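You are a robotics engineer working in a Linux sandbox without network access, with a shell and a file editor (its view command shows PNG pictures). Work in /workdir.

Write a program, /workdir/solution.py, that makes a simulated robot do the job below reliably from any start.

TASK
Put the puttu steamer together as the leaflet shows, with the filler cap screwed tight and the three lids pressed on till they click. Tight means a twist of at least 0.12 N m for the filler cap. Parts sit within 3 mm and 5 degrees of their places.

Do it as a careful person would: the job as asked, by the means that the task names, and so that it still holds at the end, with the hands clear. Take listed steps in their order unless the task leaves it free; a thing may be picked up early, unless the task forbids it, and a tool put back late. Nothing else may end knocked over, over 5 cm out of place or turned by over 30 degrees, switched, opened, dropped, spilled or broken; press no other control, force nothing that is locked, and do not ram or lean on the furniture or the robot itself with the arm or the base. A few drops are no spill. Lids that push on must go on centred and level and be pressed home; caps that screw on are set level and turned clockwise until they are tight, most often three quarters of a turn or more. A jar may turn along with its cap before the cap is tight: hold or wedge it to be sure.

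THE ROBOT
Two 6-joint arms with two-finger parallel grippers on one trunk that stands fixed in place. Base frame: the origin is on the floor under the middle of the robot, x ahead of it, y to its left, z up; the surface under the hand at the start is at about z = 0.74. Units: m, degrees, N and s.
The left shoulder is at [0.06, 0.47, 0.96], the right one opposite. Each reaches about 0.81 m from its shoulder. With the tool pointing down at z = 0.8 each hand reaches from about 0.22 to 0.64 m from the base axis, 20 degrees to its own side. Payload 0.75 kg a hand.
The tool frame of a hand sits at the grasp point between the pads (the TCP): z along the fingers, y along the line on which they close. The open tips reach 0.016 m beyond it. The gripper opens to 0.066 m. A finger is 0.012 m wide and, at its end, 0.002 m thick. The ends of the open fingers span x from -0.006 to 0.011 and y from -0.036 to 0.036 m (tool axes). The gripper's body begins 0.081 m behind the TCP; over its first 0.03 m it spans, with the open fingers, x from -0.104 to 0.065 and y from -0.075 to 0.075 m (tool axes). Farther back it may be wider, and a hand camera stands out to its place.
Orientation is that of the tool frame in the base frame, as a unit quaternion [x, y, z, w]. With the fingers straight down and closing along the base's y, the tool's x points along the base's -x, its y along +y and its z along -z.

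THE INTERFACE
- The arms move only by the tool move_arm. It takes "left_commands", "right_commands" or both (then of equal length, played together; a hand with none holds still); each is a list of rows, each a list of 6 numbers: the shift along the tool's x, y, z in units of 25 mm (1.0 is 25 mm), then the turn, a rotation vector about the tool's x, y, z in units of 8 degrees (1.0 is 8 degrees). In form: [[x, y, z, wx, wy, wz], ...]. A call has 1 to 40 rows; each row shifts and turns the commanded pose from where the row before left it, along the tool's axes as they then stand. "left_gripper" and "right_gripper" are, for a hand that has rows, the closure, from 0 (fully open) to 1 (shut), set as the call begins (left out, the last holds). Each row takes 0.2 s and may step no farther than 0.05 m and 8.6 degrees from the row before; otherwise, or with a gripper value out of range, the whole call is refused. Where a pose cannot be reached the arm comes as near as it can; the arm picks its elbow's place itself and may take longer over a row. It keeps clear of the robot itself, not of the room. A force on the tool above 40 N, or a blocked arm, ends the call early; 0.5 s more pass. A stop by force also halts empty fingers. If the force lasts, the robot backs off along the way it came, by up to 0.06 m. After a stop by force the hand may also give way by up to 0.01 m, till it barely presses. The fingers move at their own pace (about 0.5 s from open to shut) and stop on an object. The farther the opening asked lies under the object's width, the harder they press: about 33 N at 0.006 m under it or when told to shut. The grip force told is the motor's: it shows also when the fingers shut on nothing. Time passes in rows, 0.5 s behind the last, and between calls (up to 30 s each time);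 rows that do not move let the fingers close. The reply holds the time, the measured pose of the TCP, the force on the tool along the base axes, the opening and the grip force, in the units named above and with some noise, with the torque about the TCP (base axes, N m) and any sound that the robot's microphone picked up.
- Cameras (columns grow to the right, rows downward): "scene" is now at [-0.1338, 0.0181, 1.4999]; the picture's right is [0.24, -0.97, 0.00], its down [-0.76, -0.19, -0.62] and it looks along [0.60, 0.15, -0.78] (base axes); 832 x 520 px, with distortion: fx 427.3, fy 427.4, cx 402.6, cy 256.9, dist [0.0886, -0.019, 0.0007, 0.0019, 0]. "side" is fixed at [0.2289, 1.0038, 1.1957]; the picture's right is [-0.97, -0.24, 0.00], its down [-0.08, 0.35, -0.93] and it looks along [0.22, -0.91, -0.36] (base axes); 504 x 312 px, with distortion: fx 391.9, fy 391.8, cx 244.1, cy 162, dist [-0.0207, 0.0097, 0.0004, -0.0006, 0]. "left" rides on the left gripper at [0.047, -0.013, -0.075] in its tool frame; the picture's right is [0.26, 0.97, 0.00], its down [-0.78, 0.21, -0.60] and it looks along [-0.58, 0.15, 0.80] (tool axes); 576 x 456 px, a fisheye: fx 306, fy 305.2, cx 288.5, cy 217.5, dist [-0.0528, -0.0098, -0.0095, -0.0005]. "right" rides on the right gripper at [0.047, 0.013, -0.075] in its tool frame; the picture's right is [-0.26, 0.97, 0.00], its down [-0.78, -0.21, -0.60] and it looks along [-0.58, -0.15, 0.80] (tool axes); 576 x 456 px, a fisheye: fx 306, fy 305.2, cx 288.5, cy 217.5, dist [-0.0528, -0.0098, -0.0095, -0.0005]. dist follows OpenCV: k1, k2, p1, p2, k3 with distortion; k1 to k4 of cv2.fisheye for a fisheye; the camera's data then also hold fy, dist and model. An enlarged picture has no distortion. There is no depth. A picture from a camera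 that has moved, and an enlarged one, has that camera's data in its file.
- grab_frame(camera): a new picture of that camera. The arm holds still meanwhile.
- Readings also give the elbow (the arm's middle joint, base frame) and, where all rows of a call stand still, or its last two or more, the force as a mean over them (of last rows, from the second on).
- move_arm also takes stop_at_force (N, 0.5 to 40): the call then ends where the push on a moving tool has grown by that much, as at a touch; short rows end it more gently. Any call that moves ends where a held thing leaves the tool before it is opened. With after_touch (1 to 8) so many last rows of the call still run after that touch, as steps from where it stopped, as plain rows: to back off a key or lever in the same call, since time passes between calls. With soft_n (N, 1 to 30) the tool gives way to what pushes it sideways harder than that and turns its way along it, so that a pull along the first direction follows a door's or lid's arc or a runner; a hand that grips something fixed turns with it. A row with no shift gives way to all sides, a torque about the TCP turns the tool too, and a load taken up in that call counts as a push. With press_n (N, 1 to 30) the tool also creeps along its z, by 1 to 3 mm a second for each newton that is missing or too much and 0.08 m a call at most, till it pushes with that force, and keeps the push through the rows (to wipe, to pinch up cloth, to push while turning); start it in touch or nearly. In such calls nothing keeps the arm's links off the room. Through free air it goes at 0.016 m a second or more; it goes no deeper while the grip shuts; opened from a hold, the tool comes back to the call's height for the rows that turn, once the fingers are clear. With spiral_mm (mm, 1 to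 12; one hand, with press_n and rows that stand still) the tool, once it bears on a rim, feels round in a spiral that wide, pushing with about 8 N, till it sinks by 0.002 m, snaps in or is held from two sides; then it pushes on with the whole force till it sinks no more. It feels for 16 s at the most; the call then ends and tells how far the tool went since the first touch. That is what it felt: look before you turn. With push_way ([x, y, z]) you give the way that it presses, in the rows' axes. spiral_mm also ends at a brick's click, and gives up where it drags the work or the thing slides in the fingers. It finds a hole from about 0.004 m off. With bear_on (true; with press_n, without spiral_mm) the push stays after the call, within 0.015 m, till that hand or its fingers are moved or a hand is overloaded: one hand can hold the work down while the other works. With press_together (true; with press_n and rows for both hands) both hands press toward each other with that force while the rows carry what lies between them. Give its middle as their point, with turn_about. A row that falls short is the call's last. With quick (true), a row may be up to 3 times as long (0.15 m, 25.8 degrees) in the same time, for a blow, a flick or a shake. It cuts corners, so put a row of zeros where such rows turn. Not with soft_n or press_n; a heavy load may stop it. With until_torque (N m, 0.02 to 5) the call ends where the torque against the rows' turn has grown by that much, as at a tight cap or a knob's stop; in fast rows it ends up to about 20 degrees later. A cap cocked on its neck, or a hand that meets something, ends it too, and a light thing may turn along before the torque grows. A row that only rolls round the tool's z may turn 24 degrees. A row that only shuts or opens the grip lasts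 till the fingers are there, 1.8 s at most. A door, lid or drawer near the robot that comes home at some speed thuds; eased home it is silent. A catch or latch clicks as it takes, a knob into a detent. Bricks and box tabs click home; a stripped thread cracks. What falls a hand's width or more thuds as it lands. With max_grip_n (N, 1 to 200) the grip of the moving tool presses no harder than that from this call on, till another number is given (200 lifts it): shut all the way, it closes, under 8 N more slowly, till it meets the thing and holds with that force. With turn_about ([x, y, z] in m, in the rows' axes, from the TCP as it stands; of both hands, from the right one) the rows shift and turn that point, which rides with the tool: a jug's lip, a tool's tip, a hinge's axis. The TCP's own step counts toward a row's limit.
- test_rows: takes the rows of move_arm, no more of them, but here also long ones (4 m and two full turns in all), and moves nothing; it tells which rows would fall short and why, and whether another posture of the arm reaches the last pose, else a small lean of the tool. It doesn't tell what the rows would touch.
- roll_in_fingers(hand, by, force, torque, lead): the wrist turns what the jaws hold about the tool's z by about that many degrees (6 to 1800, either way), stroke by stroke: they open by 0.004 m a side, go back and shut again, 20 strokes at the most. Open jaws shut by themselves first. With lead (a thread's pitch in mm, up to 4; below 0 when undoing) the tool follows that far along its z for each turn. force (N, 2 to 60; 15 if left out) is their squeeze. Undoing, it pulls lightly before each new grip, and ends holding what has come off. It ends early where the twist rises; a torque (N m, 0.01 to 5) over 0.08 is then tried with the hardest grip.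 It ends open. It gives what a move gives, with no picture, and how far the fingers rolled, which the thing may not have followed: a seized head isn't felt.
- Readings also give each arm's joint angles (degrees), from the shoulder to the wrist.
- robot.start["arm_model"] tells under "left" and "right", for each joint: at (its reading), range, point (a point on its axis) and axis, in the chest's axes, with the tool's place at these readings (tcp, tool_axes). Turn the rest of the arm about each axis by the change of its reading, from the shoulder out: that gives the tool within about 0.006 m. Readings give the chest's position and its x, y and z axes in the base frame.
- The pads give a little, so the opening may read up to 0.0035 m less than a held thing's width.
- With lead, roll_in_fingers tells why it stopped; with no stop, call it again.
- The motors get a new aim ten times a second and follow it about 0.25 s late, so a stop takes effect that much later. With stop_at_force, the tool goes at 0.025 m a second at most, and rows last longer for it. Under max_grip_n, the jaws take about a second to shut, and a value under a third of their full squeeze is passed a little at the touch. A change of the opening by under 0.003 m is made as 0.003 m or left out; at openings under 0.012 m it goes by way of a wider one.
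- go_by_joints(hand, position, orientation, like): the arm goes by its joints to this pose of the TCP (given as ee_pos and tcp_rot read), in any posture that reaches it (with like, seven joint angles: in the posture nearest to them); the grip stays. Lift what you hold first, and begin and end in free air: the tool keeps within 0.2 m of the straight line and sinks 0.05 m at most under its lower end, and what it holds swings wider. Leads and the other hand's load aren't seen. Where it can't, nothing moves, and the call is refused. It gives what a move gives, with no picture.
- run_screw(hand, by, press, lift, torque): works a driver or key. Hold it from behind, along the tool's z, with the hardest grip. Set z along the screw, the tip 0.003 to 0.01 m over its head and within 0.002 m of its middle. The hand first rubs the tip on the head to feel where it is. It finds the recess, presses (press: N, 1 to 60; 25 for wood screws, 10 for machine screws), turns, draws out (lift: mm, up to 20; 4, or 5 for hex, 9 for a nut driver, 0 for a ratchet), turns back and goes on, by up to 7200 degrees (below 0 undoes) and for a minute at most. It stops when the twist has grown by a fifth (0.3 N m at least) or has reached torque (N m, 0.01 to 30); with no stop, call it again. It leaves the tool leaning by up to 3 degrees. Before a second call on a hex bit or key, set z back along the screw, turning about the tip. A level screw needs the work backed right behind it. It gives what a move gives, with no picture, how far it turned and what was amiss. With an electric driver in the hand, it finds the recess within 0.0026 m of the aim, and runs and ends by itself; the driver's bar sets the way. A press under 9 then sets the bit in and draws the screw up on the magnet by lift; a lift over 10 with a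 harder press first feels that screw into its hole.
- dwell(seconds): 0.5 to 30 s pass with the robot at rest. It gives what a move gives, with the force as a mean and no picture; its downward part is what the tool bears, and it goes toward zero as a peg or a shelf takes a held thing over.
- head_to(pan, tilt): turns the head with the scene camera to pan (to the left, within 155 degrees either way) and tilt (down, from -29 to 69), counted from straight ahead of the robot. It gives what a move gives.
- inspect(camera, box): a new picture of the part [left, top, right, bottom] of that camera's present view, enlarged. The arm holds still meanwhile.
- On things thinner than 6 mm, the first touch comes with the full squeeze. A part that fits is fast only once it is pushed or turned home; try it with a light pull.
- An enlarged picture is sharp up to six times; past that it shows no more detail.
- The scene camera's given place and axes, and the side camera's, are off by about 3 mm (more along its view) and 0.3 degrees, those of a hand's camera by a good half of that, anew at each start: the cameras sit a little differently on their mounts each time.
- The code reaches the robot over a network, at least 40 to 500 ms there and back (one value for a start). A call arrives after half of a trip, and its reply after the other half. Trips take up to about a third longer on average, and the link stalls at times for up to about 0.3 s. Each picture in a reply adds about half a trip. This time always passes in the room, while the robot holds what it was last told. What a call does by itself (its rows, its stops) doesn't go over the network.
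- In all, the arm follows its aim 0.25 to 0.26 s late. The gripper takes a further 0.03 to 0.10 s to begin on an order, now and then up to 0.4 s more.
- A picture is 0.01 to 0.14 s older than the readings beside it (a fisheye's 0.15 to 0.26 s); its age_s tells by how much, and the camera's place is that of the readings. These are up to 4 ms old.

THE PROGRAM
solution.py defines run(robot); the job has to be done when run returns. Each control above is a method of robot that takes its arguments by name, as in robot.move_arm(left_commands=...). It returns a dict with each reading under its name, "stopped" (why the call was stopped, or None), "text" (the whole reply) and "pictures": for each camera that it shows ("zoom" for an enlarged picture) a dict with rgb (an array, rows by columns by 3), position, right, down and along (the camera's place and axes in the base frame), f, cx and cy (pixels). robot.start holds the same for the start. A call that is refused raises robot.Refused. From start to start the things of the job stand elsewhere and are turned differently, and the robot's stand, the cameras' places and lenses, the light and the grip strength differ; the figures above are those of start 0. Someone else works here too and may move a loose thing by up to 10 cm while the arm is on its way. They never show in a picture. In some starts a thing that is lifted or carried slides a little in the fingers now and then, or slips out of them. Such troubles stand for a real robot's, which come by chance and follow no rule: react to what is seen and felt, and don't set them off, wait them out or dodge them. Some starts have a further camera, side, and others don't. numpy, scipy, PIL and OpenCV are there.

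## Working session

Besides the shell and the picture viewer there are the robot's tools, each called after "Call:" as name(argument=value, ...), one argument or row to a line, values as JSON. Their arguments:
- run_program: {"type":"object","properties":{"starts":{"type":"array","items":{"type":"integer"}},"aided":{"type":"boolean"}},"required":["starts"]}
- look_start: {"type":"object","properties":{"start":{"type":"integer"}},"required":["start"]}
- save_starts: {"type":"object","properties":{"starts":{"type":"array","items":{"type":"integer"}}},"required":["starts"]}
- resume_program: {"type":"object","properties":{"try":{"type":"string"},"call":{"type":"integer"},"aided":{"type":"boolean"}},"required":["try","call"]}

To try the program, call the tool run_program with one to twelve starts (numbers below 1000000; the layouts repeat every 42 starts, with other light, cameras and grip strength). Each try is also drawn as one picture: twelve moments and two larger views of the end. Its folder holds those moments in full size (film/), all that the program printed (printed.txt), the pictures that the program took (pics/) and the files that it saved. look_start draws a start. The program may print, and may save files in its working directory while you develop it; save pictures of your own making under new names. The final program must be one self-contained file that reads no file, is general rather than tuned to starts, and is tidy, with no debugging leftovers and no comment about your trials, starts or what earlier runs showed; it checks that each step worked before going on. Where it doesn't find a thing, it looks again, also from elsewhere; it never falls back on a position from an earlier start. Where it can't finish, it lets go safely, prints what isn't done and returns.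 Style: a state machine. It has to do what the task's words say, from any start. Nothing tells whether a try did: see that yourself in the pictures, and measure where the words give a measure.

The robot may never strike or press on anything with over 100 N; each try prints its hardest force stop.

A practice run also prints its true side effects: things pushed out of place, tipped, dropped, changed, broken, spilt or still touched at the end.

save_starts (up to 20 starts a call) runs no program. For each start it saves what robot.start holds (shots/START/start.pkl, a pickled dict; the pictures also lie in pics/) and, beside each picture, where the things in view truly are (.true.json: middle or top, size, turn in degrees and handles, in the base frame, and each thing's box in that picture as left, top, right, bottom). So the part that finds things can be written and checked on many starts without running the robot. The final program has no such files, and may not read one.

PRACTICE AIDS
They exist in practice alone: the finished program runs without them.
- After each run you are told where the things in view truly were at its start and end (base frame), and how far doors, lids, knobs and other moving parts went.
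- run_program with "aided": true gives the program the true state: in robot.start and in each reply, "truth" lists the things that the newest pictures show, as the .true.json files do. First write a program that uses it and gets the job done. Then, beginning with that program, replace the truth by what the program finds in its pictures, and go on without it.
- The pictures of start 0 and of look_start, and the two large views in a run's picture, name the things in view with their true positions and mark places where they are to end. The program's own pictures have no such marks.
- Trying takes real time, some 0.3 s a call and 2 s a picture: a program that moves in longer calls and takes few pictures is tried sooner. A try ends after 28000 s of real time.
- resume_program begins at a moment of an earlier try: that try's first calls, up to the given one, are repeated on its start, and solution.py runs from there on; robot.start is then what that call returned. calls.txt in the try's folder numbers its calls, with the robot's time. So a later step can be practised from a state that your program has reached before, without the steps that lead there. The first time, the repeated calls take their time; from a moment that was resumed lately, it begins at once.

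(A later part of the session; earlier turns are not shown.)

```bash
cd /workdir; cat src/40_arm.py
```

```text
# ---------------------------------------------------------------- the arms

UPPER_ARM, FOREARM, HAND = 0.30594, 0.3, 0.1998
ELBOW_BEND = np.radians(11.31)
JOINT_RANGE = np.radians([[-175, 175], [-92.7, 81.3], [-9.3, 166.7], [-175, 175], [-105, 126], [-175, 175]])
OPEN = 0.066
BRISK = 0.2  # m/s; faster moves need quick rows
CAMERA_ON_LEFT_HAND = pose((0.0471, -0.0128, -0.0745), spin(2, np.radians(-14.83)) @ spin(1, np.radians(-36.65)) @ spin(2, np.pi / 2))
STIFFNESS = np.array([63.0, 370.0, 330.0, 15.0, 55.0, 15.0])  # N m per radian
FRICTION = np.radians([0.14, 0.68, 0.38, 0.15, 0.24, 0.14])  # how far a moving joint trails its aim
LOADED = np.radians([0.0, 0.066, 0.0, 0.0, 0.0, 0.0])  # and how much farther per N m of weight beyond 8
SAG = np.radians([0.0, 0.112, 0.02, 0.78, 0.42, 0.0])  # how far it hangs under its aim, per N m of weight
DROOP = np.radians([0.0, 0.0, 0.22, 0.0, 0.05, 0.0])  # and with no weight
CREEP = np.array([5.0, 22.0, 20.0])  # s in which the first three joints creep up to an aim within their friction

# A finger's sections (z, x range, range of y beyond the pad) and the boxes of the gripper's body, mm in tool axes.
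FINGER = np.array([(16, -4, 8, 0, 2), (-15, -14, 18, 3.5, 13), (-42, -23, 27, 7, 23), (-55, -25, 35, 8.5, 26), (-80, -22, 24, 9, 26)])
FINGERTIPS = np.array([2, 0, 16]) * MM
BODY = [((-33, 33), (-75, 75), (-125, -81)), ((-35, 35), (-50, 50), (-215, -125)),
        ((25, 67), (-33, 33), (-115, -72)), ((-104, -25), (-30, 30), (-140, -83))]


def finger_pieces(gap):
    """The corners of convex pieces that make up the two fingers, in the tool's frame."""
    sections = [np.array([(x * MM, side * (gap / 2 + y * MM), z * MM) for x in (x0, x1) for y in (y0, y1)])
                for side in (1, -1) for z, x0, x1, y0, y1 in FINGER]
    return [np.linspace(sections[k], sections[k + 1], 7) for k in range(len(sections) - 1) if k != len(FINGER) - 1]


def finger_points(gap):
    corners = np.concatenate(finger_pieces(gap))
    return np.concatenate([corners, (corners[:, :2] + corners[:, 2:]) / 2], 1).reshape(-1, 3)


def box_points(box):
    grid = np.stack(np.meshgrid(*(np.linspace(low, high, (high - low) // 15 + 2) for low, high in box)), -1).reshape(-1, 3)
    return grid[((grid == grid.min(0)) | (grid == grid.max(0))).any(1)] * MM


BODY_POINTS = np.vstack([box_points(box) for box in BODY])


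class Arm:
    """One arm. Its angles q are those that the motors read; T is where the tool truly is thought to be."""

    def __init__(self, robot, belief, name):
        self.robot, self.belief, self.name = robot, belief, name
        self.side = 1 if name == "left" else -1
        self.shoulder = np.round(np.add(robot.start["arm_model"][name]["point"][1], robot.start["chest position"]), 3)
        self.slot = belief.slot(13)
        belief.cov[self.slot, self.slot] = np.diag(np.r_[np.radians([1.2, 0.8, 0.8, 2.5, 1.2, 2.5, 0.04, 0.06, 0.4, 0.6]), [0.5 * MM] * 3] ** 2)
        self.read(robot.start)
        self.aim = self.q.copy()
        self.bias, self.closure, self.sure = -DROOP, 0.0, False
        self.load, self.parked, self.heard = None, False, ""
        mirror = np.diag([1, self.side, 1, 1]) @ CAMERA_ON_LEFT_HAND @ np.diag([self.side, 1, 1, 1])
        self.camera = Frame(belief)
        self.camera.put(self, self.T @ mirror, spread(1.5, 0.2))

    # -- geometry

    def chain(self, q):
        """For true angles: each joint's place and axis, and the tool's pose."""
        place, rot, places, axes = self.shoulder + 0 * q[..., :3], np.eye(3), [], []
        for k, (axis, length) in enumerate(zip((2, 1, 1, 2, 1, 2), (0, UPPER_ARM, FOREARM, 0, 0, HAND))):
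            rot = rot @ spin(axis, q[..., k])
            places.append(place)
            axes.append(rot[..., axis])
            place = place + length * rot[..., 2]
        return np.stack(places, -2), np.stack(axes, -2), pose(place, rot)

    def angles(self, T):
        """The true angles for tool poses, with the elbow up; NaN where the arm is too short."""
        wrist = T[..., :3, 3] - HAND * T[..., :3, 2] - self.shoulder
        way, span = np.arctan2(wrist[..., 1], wrist[..., 0]), norm(wrist)
        cosine = (span ** 2 - UPPER_ARM ** 2 - FOREARM ** 2) / (2 * UPPER_ARM * FOREARM)
        elbow = np.arccos(np.where(abs(cosine) < 1, cosine, np.nan))
        lean = np.arccos(wrist[..., 2] / span) - np.arctan2(FOREARM * np.sin(elbow), UPPER_ARM + FOREARM * np.cos(elbow))
        rest = np.swapaxes(spin(2, way) @ spin(1, lean + elbow), -1, -2) @ T[..., :3, :3]
        return np.stack([way, lean, elbow, np.arctan2(rest[..., 1, 2], rest[..., 0, 2]),
                         np.arccos(np.clip(rest[..., 2, 2], -1, 1)), np.arctan2(rest[..., 2, 1], -rest[..., 2, 0])], -1)

    def jacobian(self, q):
        places, axes, T = self.chain(q)
        return np.hstack([np.cross(axes, T[:3, 3] - places), axes]).T

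    def weight_torques(self, q):
        places, axes, T = self.chain(q)
        masses = ((places[..., 2, :], 0.9, 1), (places[..., 3, :], 1.0, 2), (T[..., :3, 3] - 0.12 * T[..., :3, 2], 0.9, 4))
        return sum((np.cross(at[..., None, :] - places, -9.8 * mass * UP) * axes).sum(-1) * (np.arange(6) <= last)
                   for at, mass, last in masses)

    def play(self, q):
        """By how much the true angles differ from those that are read."""
        error = self.belief.x[self.slot]
        return error[:6] + self.weight_torques(q) * np.r_[0, error[6:10], 0]

    def tool(self, q):
        return shifted(self.chain(q + self.play(q))[2], self.belief.x[self.slot][10:])

    def solve(self, T):
        """The readings at which the tool truly is at T."""
        true = self.angles(shifted(T, -self.belief.x[self.slot][10:]))
        return true - self.play(true - self.play(true))

    @property
    def T(self):
        key = self.q.tobytes() + self.belief.x[self.slot].tobytes()
        if key != self.known[0]:
            self.known = key, self.tool(self.q)
        return self.known[1]

    @property
    def pos(self):
        return self.T[:3, 3]

    def slope(self):
        jacobian, out = self.jacobian(self.q + self.play(self.q)), np.zeros((6, len(self.belief.x)))
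        out[:, self.slot] = np.hstack([jacobian, (jacobian * self.weight_torques(self.q))[:, 1:5], np.eye(6, 3)])
        return out

    # -- motion

    def read(self, reply):
        mine = {key[len(self.name) + 1:]: value for key, value in reply.items() if key.startswith(self.name + "_")}
        q = np.radians(np.delete(mine["joint angles"], 2)) * (-self.side, 1, 1, -self.side, 1, -self.side)
        q[1:3] += ELBOW_BEND, -ELBOW_BEND
        told = pose(mine["ee_pos"], Rotation.from_quat(mine["tcp_rot"]).as_matrix())
        weighted = self.jacobian(q).T * (25, 25, 25, 1, 1, 1)
        self.q = q + np.linalg.solve(weighted @ self.jacobian(q) + np.eye(6), weighted @ twist_between(self.chain(q)[2], told))
        self.gap, self.force, self.torque = mine["finger_gap"], np.array(mine["contact_force"]), np.array(mine["ft_torque"])
        self.known = None, None

    def call(self, control, **arguments):
        reply = getattr(self.robot, control)(**arguments)
        self.read(reply)
        self.heard += str(reply.get("heard", ""))
        self.belief.cov[self.slot, self.slot] += np.diag(np.r_[np.radians([0.006] * 3 + [0.012] * 3), [0] * 4, [0.05 * MM] * 3] ** 2)
        return reply

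    def take_over(self):
        """In free air: make sure of the pose that the motors aim at, which rows only change relatively."""
        self.aim = self.q + self.hang(self.q)
        T = self.chain(self.aim)[2]
        self.call("go_by_joints", hand=self.name, position=T[:3, 3].tolist(),
                  orientation=Rotation.from_matrix(T[:3, :3]).as_quat().tolist())
        self.sure = True

    def send(self, aims, **options):
        """Give the motors these angles, one set a row."""
        options[self.name + "_gripper"] = self.closure
        for first in range(0, len(aims), 40):
            poses = self.chain(np.vstack([self.aim, aims[first:first + 40]]))[2]
            steps = [inverse(before) @ after for before, after in zip(poses, poses[1:])]
            options[self.name + "_commands"] = [np.r_[step[:3, 3] / 0.025, np.degrees(rotvec(step[:3, :3])) / 8].tolist()
                                                for step in steps]
            reply = self.call("move_arm", **options)
            before, self.aim = self.aim, np.array(aims[first:first + 40][-1])
            if reply["stopped"] and "until_torque" in options:
                self.aim, self.sure = np.r_[before[:5], self.q[5] + self.torque[2] / STIFFNESS[5]], False
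                break
            if reply["stopped"]:
                self.aim, self.sure = self.q + self.hang(self.q), False
                raise Trouble(f"the {self.name} arm was stopped: {reply['stopped']}")
        return reply

    def hang(self, q):
        """The lead at which no joint is strained."""
        return self.bias - SAG * self.weight_torques(q)

    def friction(self, q):
        return FRICTION + LOADED * (abs(self.weight_torques(q)) - 8)

    def pressing(self, q, force):
        """The aim at which the tool, held up at the posture q, pushes straight down with that force."""
        lead = -force * self.jacobian(q)[2] / STIFFNESS
        return q + self.hang(q) + lead + np.clip(4 * lead, -FRICTION, FRICTION)

    def relax(self):
        self.send([self.q + self.hang(self.q)] * 2)

    def roll_to(self, angle, pace, **options):
        """Turn the last joint alone to that angle, by pace degrees a row."""
        goal = np.r_[self.aim[:5], np.radians(angle)]
        rows = int(np.ceil(abs(angle - np.degrees(self.aim[5])) / pace))
        return self.send(np.vstack([np.linspace(self.aim, goal, rows + 1)[1:], goal]), **options)

    def dip(self, angle):
        """Sink by the shoulder alone, which strays less than a move of all joints."""
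        start, lead = self.q + self.hang(self.q), np.eye(6)[1] * self.friction(self.q)
        goal = start + np.eye(6)[1] * angle
        self.send(np.vstack([np.linspace(start + lead, goal + lead, 5), goal + lead, goal + lead, goal]))

    def paced(self, path, speed, room):
        """Postures along a path, one a row, that start and end gently and are slow where there is little room."""
        fine = np.vstack([np.linspace(a, b, 12 + int(abs(b - a).max() / 0.02))[:-1] for a, b in zip(path, path[1:])] + [path[-1]])
        poses = self.chain(fine)[2]
        turned = np.arccos(np.clip(((poses[1:, :3, :3] * poses[:-1, :3, :3]).sum((1, 2)) - 1) / 2, -1, 1))
        rows = np.maximum(norm(np.diff(poses[:, :3, 3], axis=0)) / (0.2 * speed), turned / (0.33 if speed > BRISK else min(0.12, 2.5 * speed)))
        if room:
            rows /= np.clip(minimum_filter1d(room(fine[1:]), 7) / 0.03, 0.45, 1) ** 2
        clock = np.r_[0, np.cumsum(rows + 1e-9)]
        count = np.arange(1, np.ceil(clock[-1] + 1.2) + 1)
        times = np.cumsum(np.minimum(1, 0.45 * np.minimum(count, count[::-1])))
        return np.column_stack([np.interp(times * clock[-1] / times[-1], clock, joint) for joint in fine.T])

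    def follow(self, legs, speed, free=True, room=None):
        """Go along these legs of readings, leading each joint by its friction, and come to rest unstrained."""
        path = self.q[None]
        for leg in legs:
            path = np.vstack([path, self.paced(np.vstack([path[-1], leg]), speed, room)])
        steps = np.diff(path, axis=0)
        way = np.sign(steps) * (np.ptp(path, axis=0) > 0.4 * FRICTION.min())
        aims = path[1:] + self.hang(path[1:]) + way * self.friction(path[1:])
        first = np.linspace(self.aim, aims[0] - steps[0], 2 + int(abs(aims[0] - steps[0] - self.aim).max() / 0.03))[1:]
        self.send(np.vstack([first, aims, aims[-1], aims[-1], path[-1] + self.hang(path[-1])]), quick=speed > BRISK)
        note("followed", speed, free, *np.degrees([path[-1], path[-1] - self.q, steps.sum(0), steps[-1], aims[-1] - self.q, self.bias]))
        if abs(path[-1] - self.q).max() > 0.15:
            self.take_over()
            raise Trouble(f"the {self.name} arm didn't get where it was sent")
        if free:
            moved = abs(steps[-3:].sum(0)) > 1.5 * FRICTION
            self.bias += 0.25 * moved * np.clip(path[-1] - self.q, -0.01, 0.01)

    def legs(self, *goals):
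        """Legs of readings that take the tool straight from here to each of these poses in turn; None if it can't."""
        legs = []
        for start, goal in zip((self.T,) + goals, goals):
            twist = twist_between(start, goal)
            shares = np.linspace(0, 1, 2 + int(norm(twist[:3]) / 0.01 + norm(twist[3:]) / 0.05))[1:]
            legs.append(self.solve(np.array([pose(start[:3, 3] + s * twist[:3], turn(s * twist[3:]) @ start[:3, :3]) for s in shares])))
        path = np.vstack([self.q] + legs)
        smooth = abs(np.diff(path, axis=0)).max() < 0.5 and path[1:, 4].min() > min(0.14, self.q[4])  # the wrist must not flip
        return legs if smooth and within_range(path[1:], 0.5).all() else None

    def go_straight(self, goals, speed, free=True):
        legs = self.legs(*goals)
        if not legs:
            raise Trouble(f"the {self.name} arm doesn't reach there")
        self.follow(legs, speed, free)

    def settle(self, point, goal, across, along):
        """Bring a point of the tool's frame that near to the goal, across and in height."""
        boost, friction, leeway = np.ones(3), self.friction(self.q)[:3], np.array([across, across, along])
        for _ in range(8):
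            now, before = apply(self.T, point), self.q[:3]
            miss = (goal - now) / leeway
            if norm(miss) < 1:
                break
            slope = carried(self.jacobian(self.q), now - self.pos)[:3, :3] / leeway[:, None]
            step = np.linalg.pinv(slope * (1, 0, 1)) @ miss  # the shoulder only moves by jumps, so do without it if that will do
            if norm(slope @ step - miss) > 0.7:
                step = np.linalg.solve(slope, miss)
            jump = abs(step) > FRICTION[:3] * (0.5, 0.05, 0.5)
            lead = np.where(jump, step + np.sign(step) * friction * boost, 0.85 * np.clip(step * CREEP / 2, -friction, friction))
            rest = self.q + self.hang(self.q)
            self.send([rest + np.pad(lead, (0, 3))] * (4 if jump.any() else 11) + [rest + np.pad(step, (0, 3))])
            note("settle", miss * leeway / MM, np.degrees(step), np.degrees(lead), np.degrees(self.q[:3] - before))
            boost = np.where(jump & ((self.q[:3] - before) * step < 0.4 * step ** 2), boost + 0.25, 1)

    def pause(self, rows, **options):
        return self.send([self.aim] * rows, **options)

    def set_opening(self, gap):
        """The fingers go there during the next move."""
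        self.closure = float(np.clip(1 - gap / OPEN, 0, 1))

    def open_to(self, gap):
        self.set_opening(gap)
        self.pause(1)

    def shut(self, force):
        self.closure, self.heard = 1.0, ""
        self.pause(5 if force < 8 else 2, max_grip_n=force)


def within_range(q, margin):
    return ((q > JOINT_RANGE[:, 0] + np.radians(margin)) & (q < JOINT_RANGE[:, 1] - np.radians(margin))).all(-1)
```

```bash
cd /workdir; sed -n 1,330p src/70_job.py
```

```text
# ---------------------------------------------------------------- the job

LEAFLET = [("plate", 0), ("cap", 0)] + [(kind, n) for kind in ("ring", "tube", "sleeve", "sieve", "lid") for n in range(3)]

# Where each kind sits: on what, how high on it, how high above that it first meets something, from how high above
# it the hand may let it slide the rest of the way, and how closely it has to be aimed (mm).
SEATS = {
    "plate": ("pot", 78, 7, 0, 1.1),
    "cap": ("plate", 36.5, 8, 0, 0.7),
    "ring": ("plate", 10, 20.4, 21, 1.5),
    "tube": ("plate", 17, 13.4, 0, 1.5),
    "sleeve": ("tube", 45, 105, 60, 1.5),
    "sieve": ("tube", 13.4, 136.6, 45, 1.0),
    "lid": ("tube", 143, 7, 0, 1.2),
}
SNUG = spread((0.8, 0.8, 1.5), (1.2, 1.2, 3))
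PLAY = {"plate": spread(1.5, (1.2, 1.2, 3)), "ring": spread(1.0, 2.0), "sieve": spread(1.3, 1.2)}  # of a part on its seat
FASTENED = "cap", "lid"
EASY_REACH = 0.565  # from the shoulder to the pot, for the cap to be turned with the fingers straight down
TIGHT = 0.22  # N m as read: 0.12, the wrist's friction and a margin
PATIENCE = 9  # troubles with one step


def tool_pose(arm, way, reach, height, lean=0.0, roll=0.0):
    """A tool pose by direction, distance from the shoulder, height, lean and roll, as for the left arm (degrees)."""
    way, lean, roll = np.radians([way * arm.side, lean, roll * arm.side])
    return pose(np.r_[arm.shoulder[:2], height] + reach * heading(way), spin(2, way) @ spin(1, np.pi - lean) @ spin(2, roll))


def sits(part, seat):
    return norm(part.pos - seat_pose(seat)[:3, 3]) < 0.003 and angle_between(part.axis, seat.holder.axis) < 4


class Job:
    """A state machine: each state does one thing, checks it and returns the next state."""

    def __init__(self, robot):
        self.robot, self.scene = robot, Scene(robot)
        self.planner = Planner(self.scene)
        self.fitted, self.troubles = {}, Counter()
        self.arm = self.step = self.part = self.seat = self.way = self.planned_hold = None
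        self.board_area = self.nozzles = None
        self.strokes, self.resists, self.looks = 0, False, 0

    def run(self, state=None):
        state = state or self.survey
        while state:
            note("state", self, state)
            try:
                state = state()
            except (Trouble, self.robot.Refused) as trouble:
                print(f"{state.__name__}: {trouble}")
                note("TROUBLE", trouble)
                self.troubles[self.step] += 1
                self.planner.failed += [self.way.q[-1]] if self.way else []
                state = getattr(trouble, "remedy", None) or self.recover
                if self.giving_up:
                    state = self.recover if self.troubles[self.step] <= PATIENCE + 3 else None
        print("Not done: " + ", ".join(f"{kind} {n + 1}" for kind, n in self.todo) if self.todo else "The steamer is put together.")

    @property
    def giving_up(self):
        return self.troubles[self.step] > PATIENCE

    @property
    def todo(self):
        return [step for step in LEAFLET if step not in self.fitted]

    # -- moves

    def fly(self, arm, goal):
        if not arm.sure:
            arm.take_over()
        way, room = self.planner.route(arm, goal)
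        arm.parked = False
        if not arm.load:
            return arm.follow(way, 0.28, room=room)
        for leg in way:
            arm.follow([leg], 0.18, room=room)
            self.mind_load()

    def park(self, *arms):
        for arm in arms:
            if not arm.parked:
                self.fly(arm, arm.solve(tool_pose(arm, 25, 0.27, 1.07, 0, 60)))
                arm.parked = True

    def travel(self, arm, goal):
        """Move an arm through free air, with the other one put aside."""
        self.park(*(other for other in self.scene.arms if other is not arm))
        self.fly(arm, goal)

    def rise(self, height, speed=0.07):
        """Go straight up; where the arm is too short for that, back along the fingers or less far."""
        arm, back = self.arm, -self.arm.T[:3, 2]
        for share, way in itertools.product((1, 0.6, 0.3), (UP, 0.6 * (UP + back), back)):
            legs = arm.legs(shifted(arm.T, share * height * way))
            if legs:
                return arm.follow(legs, speed)

    def lower_to(self, height, speed):
        """Lower the held part along the axis of its seat; tells by how much it fell short."""
        self.arm.go_straight([self.tool_over_seat(height)], speed, free=False)
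        note("lower", height / MM, self.offset / MM, self.arm.force)
        return self.offset[2] - height

    def clear_view(self):
        """Open the fingers wide, out of the camera's way."""
        self.arm.set_opening(OPEN)
        self.arm.pause(2)
        self.looks = 0

    def close_on(self, tool):
        """Shut the fingers on the part with the tool at that pose."""
        arm, part, grip = self.arm, self.part, GRIPS[self.part.kind]
        arm.settle(np.zeros(3), tool[:3, 3], *{"ring": (0.0022, 0.0008), "cap": (0.0011, 0.003), "lid": (0.0012, 0.003)}.get(part.kind, (0.0016, 0.005)))
        arm.shut(grip.force)
        note("grasp", part.kind, arm.gap, twist_between(tool, arm.T))
        if not self.gripping():
            raise Trouble(f"the fingers closed to {arm.gap / MM:.0f} mm on the {part.kind}")
        T = presented(part)[0]
        astray = apply(inverse(arm.T) @ T, grip.height * MM * UP)[1] - hold_for(part.kind, 0)[1, 3]
        part.put(arm, shifted(T, -astray * arm.T[:3, 1]), 0)
        part.put(arm, part.T, self.slippage(1.5))
        arm.load = part

    def mind_load(self):
        """Notice if the part has gone, or if the fingers have slid from the plate's neck to its thread."""
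        arm, part = self.arm, self.part
        if not self.gripping():
            raise Trouble(f"the {part.kind} has left the fingers")
        if part.kind == "plate" and arm.gap < 0.0135 and bare(self.hold) < 28:
            part.put(arm, shifted(part.T, (bare(self.hold) - 38) * MM * part.axis), self.slippage(3))
            raise Trouble("the plate has slid down in the fingers")

    def let_go(self, T):
        """Open the fingers; the part then lies at about T."""
        arm, part, holder = self.arm, self.part, self.seat.holder
        if part.kind in FASTENED:
            arm.relax()
        arm.open_to(parted(part.kind))
        arm.load = None
        part.put(holder, T, PLAY.get(part.kind, SNUG) if self.mounting else STANDING)
        self.jostle()

    def jostle(self):
        """What bears the part may have been pushed a little."""
        for bearer in self.seat.holder.stack if self.mounting else ():
            bearer.loosen(spread((0.7, 0.7, 0.05), (0.1, 0.1, 0.7)))

    # -- measures

    @property
    def mounting(self):
        return self.seat.holder is not self.scene.board

    @property
    def hold(self):
        return inverse(self.arm.T) @ self.part.T

    @property
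    def offset(self):
        return apply(inverse(seat_pose(self.seat)), self.part.pos)

    @property
    def seated(self):
        """The part's pose if it sits in its place."""
        target = seat_pose(self.seat)
        return pose(target[:3, 3], swing(self.part.axis, target[:3, 2]) @ self.part.T[:3, :3])

    @property
    def threaded(self):
        """Whether the part is the cap and has come down on its thread, so that it must not be lifted."""
        return self.part.kind == "cap" and self.mounting and norm(self.offset[:2]) < 0.01 and self.offset[2] < 0.0068

    def slippage(self, size):
        """How unsure the held part's place is if it has slid and turned between the pads by about that many mm and degrees."""
        pads = inverse(self.hold) @ pose(UP * GRIPS[self.part.kind].pad * MM)
        lever = carried(np.kron(np.eye(2), pads[:3, :3]), -pads[:3, 3])
        return lever @ spread(size * np.array([1, 0.4, 1]), size * np.array([0.6, 1, 0.6])) @ lever.T

    def gripping(self):
        width = GRIPS[self.part.kind].width
        least = 9 if self.part.kind == "plate" else max(width - 5, 0.4 * width)
        return least < self.arm.gap / MM < width + 2.5

    def clicked(self):
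        return self.part.kind == "lid" and self.mounting and ("snap" in self.arm.heard or "click" in self.arm.heard)

    def look(self, **options):
        return self.scene.look([self.part] + [self.seat.holder] * self.mounting, self.arm, **options)

    def tool_over_seat(self, height):
        """The tool's pose with the held part that high above its seat."""
        return shifted(seat_pose(self.seat) @ pose(rot=spin(2, self.way.yaw)), height * UP) @ inverse(self.hold)

    def hook_poses(self):
        tools = self.planner.hooking(self.arm, self.part, self.hold, self.seat, self.tool_over_seat(self.seat.stroke), 0)[1]
        if tools is None:
            raise Trouble(f"no room to hook the {self.part.kind} on")
        return tools

    def caught_poses(self):
        """How the part may lie if it was caught on its way down to the seat."""
        seat, kind = seat_pose(self.seat), self.part.kind
        flat = [shifted(seat, height * UP) for height in np.arange(0.006, self.seat.stroke + 0.003, 0.005)]
        if kind == "ring":
            return flat + [seat @ pose((RADIUS[kind] * np.sin(tilt) * UP - 9 * tilt ** 2 * high) * MM, turn(tilt * np.cross(high, UP)))
                           for tilt in np.radians([21, 13, 26]) for high in heading(np.radians(np.arange(0, 360, 20)))]
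        return flat

    def slid_poses(self):
        """How the held part may lie if it has turned between the pads or sunk."""
        pads = self.arm.T @ pose(UP * GRIPS[self.part.kind].pad * MM)
        return [shifted(pads @ pose(rot=spin(1, np.radians(turned))) @ inverse(pads) @ self.part.T, -sunk * MM * UP)
                for sunk in (0, 7, 14) for turned in (0, 7, -7, 14, -14, 22, -22, 31, -31)][1:]

    def seat_for(self, kind, n):
        holder, height, *lengths = SEATS[kind]
        holder = self.scene.all("pot")[0] if holder == "pot" else self.fitted[holder, n * (holder == "tube")]
        offset, yaws = height * UP, ANY_YAW
        inward = inverse(holder.T)[:3] @ np.r_[self.scene.left.shoulder, 1]
        if kind == "plate":
            yaws = np.arctan2(inward[1], inward[0]) + np.radians(np.add.outer([0, 120, 240], [-8, 0, 8]).ravel())
        elif kind in ("ring", "tube"):
            self.nozzles = self.nozzles or sorted(NOZZLES, key=lambda nozzle: nozzle @ inward)
            offset = offset + self.nozzles[n]
        return Seat(holder, offset, *np.multiply(lengths, MM), yaws)

    def pot_too_far(self):
        return norm((self.scene.all("pot")[0].pos - self.scene.left.shoulder)[:2]) - EASY_REACH

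    # -- states

    def survey(self):
        """Put the arms aside, find the parts, and learn from them where the hands truly are."""
        scene = self.scene
        self.park(*scene.arms)
        scene.aim_head()
        scene.find(scene.tiles())
        if not scene.all("pot"):
            raise Trouble("the pot is not to be seen")
        for arm, way in ((scene.right, -42), (scene.left, -25)):
            for turned, reach, height, lean, roll in ((0, 0.42, 1.02, 0, 0), (-12, 0.52, 1.0, 28, 150), (8, 0.4, 0.98, 0, 80)):
                self.travel(arm, arm.solve(tool_pose(arm, way + turned, reach, height, lean, roll)))
                scene.look([], arm)
        standing = np.array([part.pos[:2] for part in scene.parts if abs(part.pos[2] - scene.board.pos[2]) < 0.003])
        self.board_area = cv2.convexHull(standing.astype(np.float32))
        return self.search if scene.missing else self.choose

    def review(self):
        """Put the arms aside and take stock."""
        self.park(*self.scene.arms)
        self.scene.review()
        return self.search if self.scene.missing and not self.giving_up else self.resume

    def search(self):
        """Look for the missing parts with the hands' cameras, first around where one was last seen."""
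        scene = self.scene
        targets = [np.array([x, y, scene.board.pos[2]]) for x, y in
                   itertools.product(*(np.linspace(low + 0.09, high - 0.09, int((high - low) / 0.16)) for low, high in WORK_AREA))]
        for target in sorted(targets, key=lambda target: norm(target - scene.last_seen)):
            for arm in sorted(scene.arms, key=lambda arm: norm(target - arm.shoulder)):
                postures = scene.missing and not arm.load and self.planner.viewpoints(arm, target, (0.2, 0.29))
                if postures:
                    arm.set_opening(OPEN)
                    self.travel(arm, min(postures, key=lambda q: abs(q[5] - arm.q[5])))
                    scene.search_from(arm, target)
                    break
        return self.resume

    def resume(self):
        """Go on from where things are now."""
        self.fitted = {step: part for step, part in self.fitted.items() if part in self.scene.parts and part.stack[1:]}
        if not (self.arm and self.arm.load):
            unchecked = self.part in self.scene.parts and self.part not in self.fitted.values() and self.part.kind not in FASTENED
            return self.check if unchecked and self.mounting and self.part.parent is self.seat.holder else self.choose
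        return self.carry if self.todo[0] == self.step and self.seat.holder in self.scene.parts else self.set_down

    def choose(self):
        """Take up the leaflet's next step: pick a part for it, and have it handed on if it is out of reach."""
        scene = self.scene
        if self.giving_up or not self.todo:
            return self.finish
        if self.board_area is None:
            return self.survey
        if scene.doubted:
            return self.review
        kind, n = self.step = self.todo[0]
        if not scene.all("pot"):
            raise Trouble("the pot is not to be seen")
        seat = self.seat_for(kind, n)
        loose = sorted((part for part in scene.all(kind) if part not in self.fitted.values()),
                       key=lambda part: norm(part.pos - scene.left.shoulder))
        loose = [part for part in loose if part.parent is not scene.board] or loose
        if not loose:
            raise Trouble(f"no {kind} is to be seen")
        if kind not in FASTENED and sits(loose[0], seat):
            self.fitted[self.step] = loose[0]
            return self.choose
        plans = []
        for part in loose:
            plan = self.planner.transfer(scene.left, part, seat)
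            if plan:
                plans.append((plan[0], scene.left, part, seat, plan[1]))
                if plan[1].cost < 1:
                    break
        if min([plan[4].cost for plan in plans], default=np.inf) > 2.5:
            for part in loose:
                relay = self.relay(scene.right, part, seat) or not plans and self.relay(scene.left, part, seat)
                if relay:
                    plans.append(relay)
                    break
        if not plans:
            self.part, self.seat = loose[0], seat
            if kind == "ring" and self.part.parent is seat.holder:
                return self.tamp
            raise Trouble(f"no way to bring a {kind} to its place", self.make_room)
        note("plans", [(round(float(p[0]), 1), p[1].name, p[2].pos, round(angle_between(p[4].hold[:3, 2], -UP))) for p in plans])
        _, self.arm, self.part, self.seat, self.way = min(plans, key=lambda plan: plan[0])
        return self.approach

    def free_spots(self, arm, part, shunned=None):
        """Free places on the board for an arm to stand a part, those first where the left arm can take it well."""
        scene = self.scene
        grid = np.array([(x, y, scene.board.pos[2]) for x, y in itertools.product(*(np.arange(*ends, 0.015) for ends in WORK_AREA))
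                         if cv2.pointPolygonTest(self.board_area, (x, y), True) > 0.012])
        others = [other for other in scene.parts if other is not part]
        room = np.min([norm((grid - other.pos)[:, :2]) - RADIUS[other.kind] * MM for other in others], 0) - RADIUS[part.kind] * MM
        shade = np.max([other.skin[:, 2].max() - grid[:, 2] - norm((grid - other.pos)[:, :2]) for other in others], 0)
```

```bash
cd /workdir; sed -n 330,689p src/70_job.py
```

```text
        shade = np.max([other.skin[:, 2].max() - grid[:, 2] - norm((grid - other.pos)[:, :2]) for other in others], 0)
        costs = np.maximum(norm(grid - scene.left.shoulder) - 0.56, 0) + np.maximum(norm(grid - arm.shoulder) - 0.6, 0) \
            + 2 * np.maximum(0.05 - room, 0) + np.maximum(shade, 0) + np.where(room > 0.012, 0, np.inf)
        if shunned:
            costs += 3 * np.maximum(0.14 - norm(grid - shunned.pos), 0)
        places = []
        for k in np.argsort(costs):
            if len(places) < 10 and np.isfinite(costs[k]) and all(norm(grid[k] - other) > 0.025 for other in places):
                places.append(grid[k])
        return [Seat(scene.board, apply(inverse(scene.board.T), place) / MM, 0.003, 0, 0.005, ANY_YAW) for place in places]

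    def relay(self, arm, part, seat):
        """A plan for an arm to stand a part where the left arm can take it well."""
        planner, left, was, best = self.planner, self.scene.left, part.local, None
        if norm((part.pos - arm.shoulder)[:2]) > norm((part.pos - left.shoulder)[:2]) + 0.06:
            return None
        for tried, spot in enumerate(self.free_spots(arm, part)):
            if best and tried >= 3:
                break
            first = planner.transfer(arm, part, spot)
            part.local = pose(spot.offset * MM)
            second = first and planner.transfer(left, part, seat)
            part.local = was
            if second and (not best or second[0] + 0.3 * first[0] + 2 < best[0]):
                best = second[0] + 0.3 * first[0] + 2, arm, part, spot, first[1]
        return best

    def make_room(self):
        """Stand the loose part that most hems in the wanted one somewhere else."""
        scene, wanted = self.scene, self.part
        loose = [part for part in scene.parts if part.parent is scene.board and part.kind != "pot" and part is not wanted]

        def still_hemmed_in(without):
            scene.parts.remove(without)
            ways = any(self.planner.ways_to_take(arm, wanted, hold) for arm in scene.arms for hold in holds_for(wanted))
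            scene.parts.append(without)
            return not ways

        for part in sorted(sorted(loose, key=lambda part: norm(part.pos - wanted.pos) - part.extent)[:4], key=still_hemmed_in):
            for arm in sorted(scene.arms, key=lambda arm: norm(part.pos - arm.shoulder)):
                for spot in self.free_spots(arm, part, wanted):
                    plan = self.planner.transfer(arm, part, spot)
                    if plan:
                        self.arm, self.part, self.seat, self.way = arm, part, spot, plan[1]
                        return self.approach
        return self.review

    def approach(self):
        """Bring the open hand over the part and see exactly where that is."""
        arm, part = self.arm, self.part
        arm.set_opening(GRIPS[part.kind].opening * MM)
        self.travel(arm, self.way.q[-1])
        part.loosen(spread((1, 1, 0.1), 0.05))
        if not self.scene.look([part], arm, head=False):
            self.scene.doubted.add(part)
            raise Trouble(f"the {part.kind} is not where it was")
        if self.scene.doubted and self.troubles[self.step] < 2:
            raise Trouble("something has been moved")
        return self.regrip if self.threaded else self.grasp

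    def grasp(self):
        arm, part = self.arm, self.part
        tool = presented(part)[0] @ pose(rot=spin(2, self.way.yaw)) @ inverse(self.way.hold)
        arm.go_straight([shifted(tool, (hover(tool, part.top) - 0.012) * UP), shifted(tool, 0.0005 * UP)], 0.045)
        if norm(arm.pos - tool[:3, 3]) > 0.009:
            raise Trouble(f"the fingers don't get round the {part.kind}")
        caught = part.parent is self.seat.holder and self.mounting
        self.close_on(tool)
        self.rise(HOVER + caught * max(self.seat.stroke - self.offset[2] - 0.012, 0), 0.05)
        self.mind_load()
        return self.carry

    def carry(self):
        arm = self.arm
        ways = self.planner.ways_to_seat(arm, self.part, self.hold, self.seat)
        if not ways:
            raise Trouble(f"no way to seat the {self.part.kind}", self.set_down)
        self.planned_hold = self.hold
        roll = -2.4 if self.part.kind == "cap" else arm.q[5]
        self.way = min(ways, key=lambda way: way.cost + ((way.q[0, 5] - roll) / 2) ** 2)
        note("way", self.way.cost, np.degrees(self.way.q[0]), self.way.short)
        self.travel(arm, self.way.q[-1])
        return self.align

    def align(self):
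        """See how the part lies in the hand and against its seat, and bring it just over that."""
        arm, part, seat = self.arm, self.part, self.seat
        part.loosen(self.slippage(1.5))
        hooked = self.mounting and part.kind in HOOKS
        for _ in range(1 + (seat.within < 0.8 * MM)):
            self.mind_load()
            if not self.look() and not self.look(else_at=self.slid_poses()):
                self.scene.doubted |= set(getattr(seat.holder, "stack", ()))
                raise Trouble(f"the {part.kind} is not seen in the hand over its place")
            note("seen", self.offset / MM, angle_between(part.axis, UP), twist_between(self.planned_hold, self.hold) * np.repeat([1000, 57.3], 3))
            if norm(apply(self.hold, SKIN[part.kind]) - apply(self.planned_hold, SKIN[part.kind])).max() > 0.012 \
                    or norm(self.offset[:2]) > 0.025:
                return self.carry
            if hooked and bare(self.hold) < 1.8 and self.troubles[self.step] < PATIENCE - 1:
                raise Trouble(f"the {part.kind} lies too deep in the fingers", self.set_down)
            poised = self.hook_poses()[0] if hooked else \
                arm.tool(arm.solve(self.tool_over_seat(seat.stroke)) - np.eye(6)[1] * 0.005 / self.reach)
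            if norm(poised[:3, 3] - arm.pos) > 0.003:
                arm.go_straight([poised], 0.03)
            part.loosen(self.slippage(0.3))
        foot = self.hold[:3, 3]
        arm.settle(foot, apply(poised, foot), seat.within, 3.3 * seat.within)
        return self.hook if hooked else self.enter if self.mounting else self.lower

    def hook(self):
        arm, part = self.arm, self.part
        for tool in self.hook_poses()[1:]:
            arm.go_straight([tool], 0.02, free=False)
            note("hook", self.offset / MM - self.seat.stroke / MM * UP, twist_between(tool, arm.T) * np.repeat([1000, 57.3], 3), arm.force)
        self.jostle()
        if part.kind == "ring":  # the finger inside it can't pass the nozzle, so it is let go just below the top
            for beyond in (0.0007, 0.0015, 0.0025):
                short = self.offset[2] - self.seat.stroke + min(bare(self.hold) - 0.1, 3.7) * MM
                if short > 0:
                    arm.dip((short + beyond) / self.reach)
                    note("dip", self.offset / MM - self.seat.stroke / MM * UP, arm.force)
            return self.release
        if self.offset[2] > self.seat.stroke - 0.002:
            raise Trouble(f"the {part.kind} doesn't go on")
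        return self.press if part.kind == "lid" else self.lower

    @property
    def reach(self):
        return norm((self.part.pos - self.arm.shoulder)[:2])

    def enter(self):
        """Let the part down past the first rim that it has to clear."""
        arm, part, seat = self.arm, self.part, self.seat
        for depth in (self.offset[2] - seat.stroke + 0.005, 0.003):
            if self.offset[2] > seat.stroke - 0.0022:
                arm.dip(depth / self.reach)
                note("enter", seat.stroke / MM, self.offset / MM, arm.force)
        self.jostle()
        if part.kind == "cap":
            return self.start_thread
        if self.offset[2] > seat.stroke - 0.002:
            sight = part.pos - self.scene.head.pos  # it stands on the rim, which tells its place along the head's line of sight
            part.put(arm, shifted(part.T, sight / sight[2] * np.clip(seat.stroke - self.offset[2], -0.005, 0)), part.slack)
            raise Trouble(f"the {part.kind} doesn't go in")
        return self.lower

    def lower(self):
        end = self.way.short or (0.0015 if self.part.kind == "ring" else -0.002)
        for length in (0.02, 0.04):
            if self.offset[2] > end + length + 0.012 and self.lower_to(self.offset[2] - length, 0.035) > 0.008:
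                raise Trouble(f"the {self.part.kind} sticks")
        if self.lower_to(end, 0.03) > 0.008:
            raise Trouble(f"the {self.part.kind} doesn't go down")
        return self.draw_near if self.part.kind == "plate" and self.mounting and self.pot_too_far() > 0.006 else self.release

    def draw_near(self):
        """Pull the pot closer, by the plate that now sits in it."""
        arm, pot, far = self.arm, self.seat.holder, self.pot_too_far()
        others = [part for part in self.scene.parts if part not in (pot, self.part)]
        ways = spin(2, np.radians([0, 15, -15, 30, -30, 45, -45])) @ unit((arm.shoulder - pot.pos) * (1, 1, 0))
        ways *= max(min(far, 0.04), far - 0.012)
        room = np.minimum(self.planner.distance(pot.skin + ways[:, None], others), 0.012)
        before = self.part.pos
        arm.go_straight([shifted(self.tool_over_seat(-0.002), ways[room.argmax()])], 0.02, free=False)
        pot.put(pot.parent, shifted(pot.T, (self.part.pos - before) * (1, 1, 0)), STANDING)
        return self.release

    def start_thread(self):
        """Give the cap a first small turn and see that it has come down on the thread."""
        arm = self.arm
        self.strokes, self.resists, upright = 0, False, angle_between(arm.T[:3, 2], -UP) < 4
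        arm.send([arm.pressing(arm.q, 3)] * 3)
        if upright and self.offset[2] > 0.006:
            arm.roll_to(min(np.degrees(arm.aim[5]) + 60, 165), 10)
        if self.offset[2] > 0.006:
            arm.pause(2)
            self.part.loosen(spread(1, 1))
            if not (self.look() and self.threaded):
                raise Trouble("the cap doesn't take the thread")
        return self.screw if upright else self.regrip

    def screw(self):
        """Turn the cap as far as the wrist goes, or till it resists."""
        arm = self.arm
        self.strokes += 1
        if self.strokes > 9:
            raise Trouble("the cap doesn't get tight")
        arm.send([arm.pressing(arm.q, 3)] * 3)
        self.resists = self.resists or bool(arm.roll_to(140, 10, until_torque=0.08)["stopped"]) or arm.torque[2] > 0.12
        note("stroke", self.resists, np.degrees(arm.q[5]), self.offset / MM, arm.torque, arm.force)
        if not self.gripping():
            raise Trouble("the cap has left the fingers")
        return self.tighten if self.resists else self.regrip

    def tighten(self):
        """Bear down on the cap, which keeps the plate from turning along, and twist it till it is tight."""
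        arm, plate, felt = self.arm, self.seat.holder, [0.0]
        arm.send([arm.aim + arm.pressing(arm.q, 19) - arm.pressing(arm.q, 3)] * 4)
        plate.loosen(spread((1, 1, 0), (0, 0, 6)))
        plate.parent.loosen(spread((2, 2, 0), 0))
        while np.degrees(arm.aim[5]) < 168 and len(felt) <= 14:
            arm.roll_to(np.degrees(arm.aim[5]) + 4, 4)
            felt.append(arm.torque[2])
            note("tighten", np.degrees(arm.q[5]), self.offset / MM, arm.torque, arm.force)
            if np.mean(sorted(felt)[-2:]) > TIGHT:
                return self.fastened
        self.resists = len(felt) <= 14 or np.mean(felt) > 0.1
        return self.regrip

    def regrip(self):
        """Let go of the cap, turn the wrist back and take it again."""
        arm, part, target = self.arm, self.part, seat_pose(self.seat)
        self.let_go(shifted(target, UP * np.clip(self.offset[2], 0, 0.005)))

        def upright(roll):
            return np.r_[arm.solve(pose(part.pos, target[:3, :3]) @ inverse(hold_for("cap", 0)))[:5], roll]

        if angle_between(arm.T[:3, 2], -UP) > 4:
            arm.go_straight([arm.tool(upright(arm.q[5]))], 0.05)
        arm.roll_to(-165, 22)
        arm.pause(1)
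        if not self.look(head=False):
            self.scene.doubted.add(part)
            raise Trouble("the cap is not seen on the neck")
        note("regrip", self.offset / MM)
        goal = upright(arm.q[5])
        arm.follow([goal[None]], 0.02)
        self.close_on(arm.tool(goal))
        return self.screw

    def press(self):
        """Push the lid straight down, harder and harder, till it clicks."""
        arm = self.arm
        for force in (6, 12, 17, 21, 25, 29, 33):
            arm.send([arm.pressing(arm.solve(self.tool_over_seat(self.offset[2])), force)] * 4)
            note("press", force, self.offset / MM, arm.force, arm.heard)
            if self.clicked():
                return self.fastened
        raise Trouble("the lid doesn't click")

    def fastened(self):
        """The part was felt tight or heard to click, so it is not to be taken again."""
        self.fitted[self.step] = self.part
        return self.release

    def release(self):
        back, held = self.seat.stroke + 0.6 * HOVER - self.offset[2], self.arm.T
        self.let_go(self.seated)
        if self.part.kind == "ring" and self.mounting:  # the inner finger must not drag it up again
            self.arm.go_straight([shifted(held, 0.005 * (UP - held[:3, 1]))], 0.03, free=False)
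        self.rise(max(back, hover(self.arm.T, self.part.top)))
        if not self.mounting:
            return self.choose
        self.clear_view()
        return self.check

    def check(self):
        """See that the part sits in its place."""
        part, seat = self.part, self.seat
        part.put(seat.holder, self.seated, part.slack)
        self.looks += 1
        if not self.look(least=0.55 if part.kind == "sieve" else 0.72, else_at=self.caught_poses()):
            part.put(seat.holder, self.seated, part.slack)
            if self.looks < 3:
                return self.look_again
            self.scene.doubted.add(part)
            raise Trouble(f"the {part.kind} is not seen in its place")
        tilt = angle_between(part.axis, seat.holder.axis)
        note("CHECK", part.kind, self.offset / MM, tilt)
        if sits(part, seat):
            if part.kind not in FASTENED:
                self.fitted[self.step] = part
            return self.choose
        if part.kind != "ring" and self.looks < 2:
            return self.look_again
        wedged = part.kind == "ring" and norm(self.offset[:2]) < 0.004 and tilt < 19 + 4 * (self.troubles[self.step] % 2)
        raise Trouble(f"the {part.kind} doesn't sit in its place", self.tamp if wedged else self.choose)

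    def look_again(self):
        """Bring the hand's camera over the seat from another side."""
        arm = self.arm
        postures = self.planner.viewpoints(arm, seat_pose(self.seat)[:3, 3] + self.seat.stroke * UP, (0.08, 0.12, 0.18))
        if postures:
            self.travel(arm, max(postures, key=lambda q: abs(wrapped(q[5] - arm.q[5]))))
        return self.check

    def tamp(self):
        """Free a ring that hangs askew on its nozzle: with the fingers shut, wipe its high side down and outward."""
        arm, part, target = self.scene.left, self.part, seat_pose(self.seat)
        self.arm, high = arm, unit(-part.axis * (1, 1, 0))
        edge = (part.at(HEIGHT["ring"]) + RADIUS["ring"] * MM * swing(UP, part.axis) @ high - target[:3, 3]) @ high
        start = max(edge + (-0.0004 if self.troubles[self.step] % 2 else 0.0006), 0.0233)
        path = target[:3, 3] + np.array([(start, 0.016), (start, 0.006), (0.0262, -0.003), (0.0262, -0.007)]) @ (high, UP) + self.seat.stroke * UP
        over = pose(path[0], np.column_stack([np.cross(high, UP), high, UP]))

        def check(q):
            wide = self.planner.clearance(arm, q, 0, met=part.stack + self.scene.all("cap"))[0].min()
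            return (crowding(wide) + abs(q[0, 5] - arm.q[5]) / 2 if wide > 0.003 else np.inf), 0.0

        for lean in (0, 15, -15, 30, -30):
            ways = self.planner.ways(arm, over, pose(FINGERTIPS, spin(1, np.radians(lean) - np.pi)), np.array([0, np.pi]), np.array([-0.023, 0, 0.025]), check)
            if ways:
                break
        else:
            raise Trouble("no way to push the ring down")
        arm.set_opening(0)
        self.travel(arm, ways[0].q[-1])
        self.look(head=False)
        tools = shifted(arm.tool(ways[0].q[1]), path - path[0] + seat_pose(self.seat)[:3, 3] - target[:3, 3])
        arm.go_straight([tools[0]], 0.03)
        arm.settle(FINGERTIPS, apply(tools[0], FINGERTIPS), 0.001, 0.005)
        arm.go_straight(tools[1:], 0.02, free=False)
        note("tamp", start / MM, twist_between(tools[-1], arm.T)[:3] / MM, arm.force)
        part.put(self.seat.holder, seat_pose(self.seat), part.slack)
        self.jostle()
        arm.go_straight([shifted(arm.T, 0.004 * high + 0.01 * UP), shifted(arm.T, 0.004 * high + 0.045 * UP)], 0.05)
        self.clear_view()
        return self.check

    def recover(self):
        """After any trouble: back off, and go on with what is still in the hand or else take stock."""
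        arm, part = self.arm, self.part
        if arm and arm.load:
            arm.pause(3)
            near = norm(self.offset[:2]) < 0.02
            if self.clicked():
                return self.fastened
            if near and self.mounting and not self.gripping():  # it may have dropped into its place
                return self.release
            if self.gripping() and self.threaded:
                return self.release if self.giving_up else self.regrip
            if self.gripping():
                self.rise(max(0.01, near * (self.seat.stroke + 0.6 * HOVER - self.offset[2])))
                if self.giving_up or self.troubles[self.step] % 3 == 0:
                    return self.set_down
                return self.review if self.scene.doubted else self.carry
            self.scene.lose(part)
            arm.load = None
        if arm and not arm.parked:
            arm.open_to(GRIPS[part.kind].opening * MM)
            self.rise(0.055)
        return self.review

    def set_down(self):
        """Stand the held part on the board, to take it afresh."""
        for spot in self.free_spots(self.arm, self.part):
            if self.planner.ways_to_seat(self.arm, self.part, self.hold, spot):
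                self.seat = spot
                return self.carry
        raise Trouble(f"no place to stand the {self.part.kind}")

    def finish(self):
        """Take the hands away and see that everything still is in its place."""
        self.park(*self.scene.arms)
        if not self.todo and not self.scene.look([self.fitted["tube", n] for n in range(3)]):
            raise Trouble("the steamer doesn't look right", self.review)


def run(robot):
    Job(robot).run()
```

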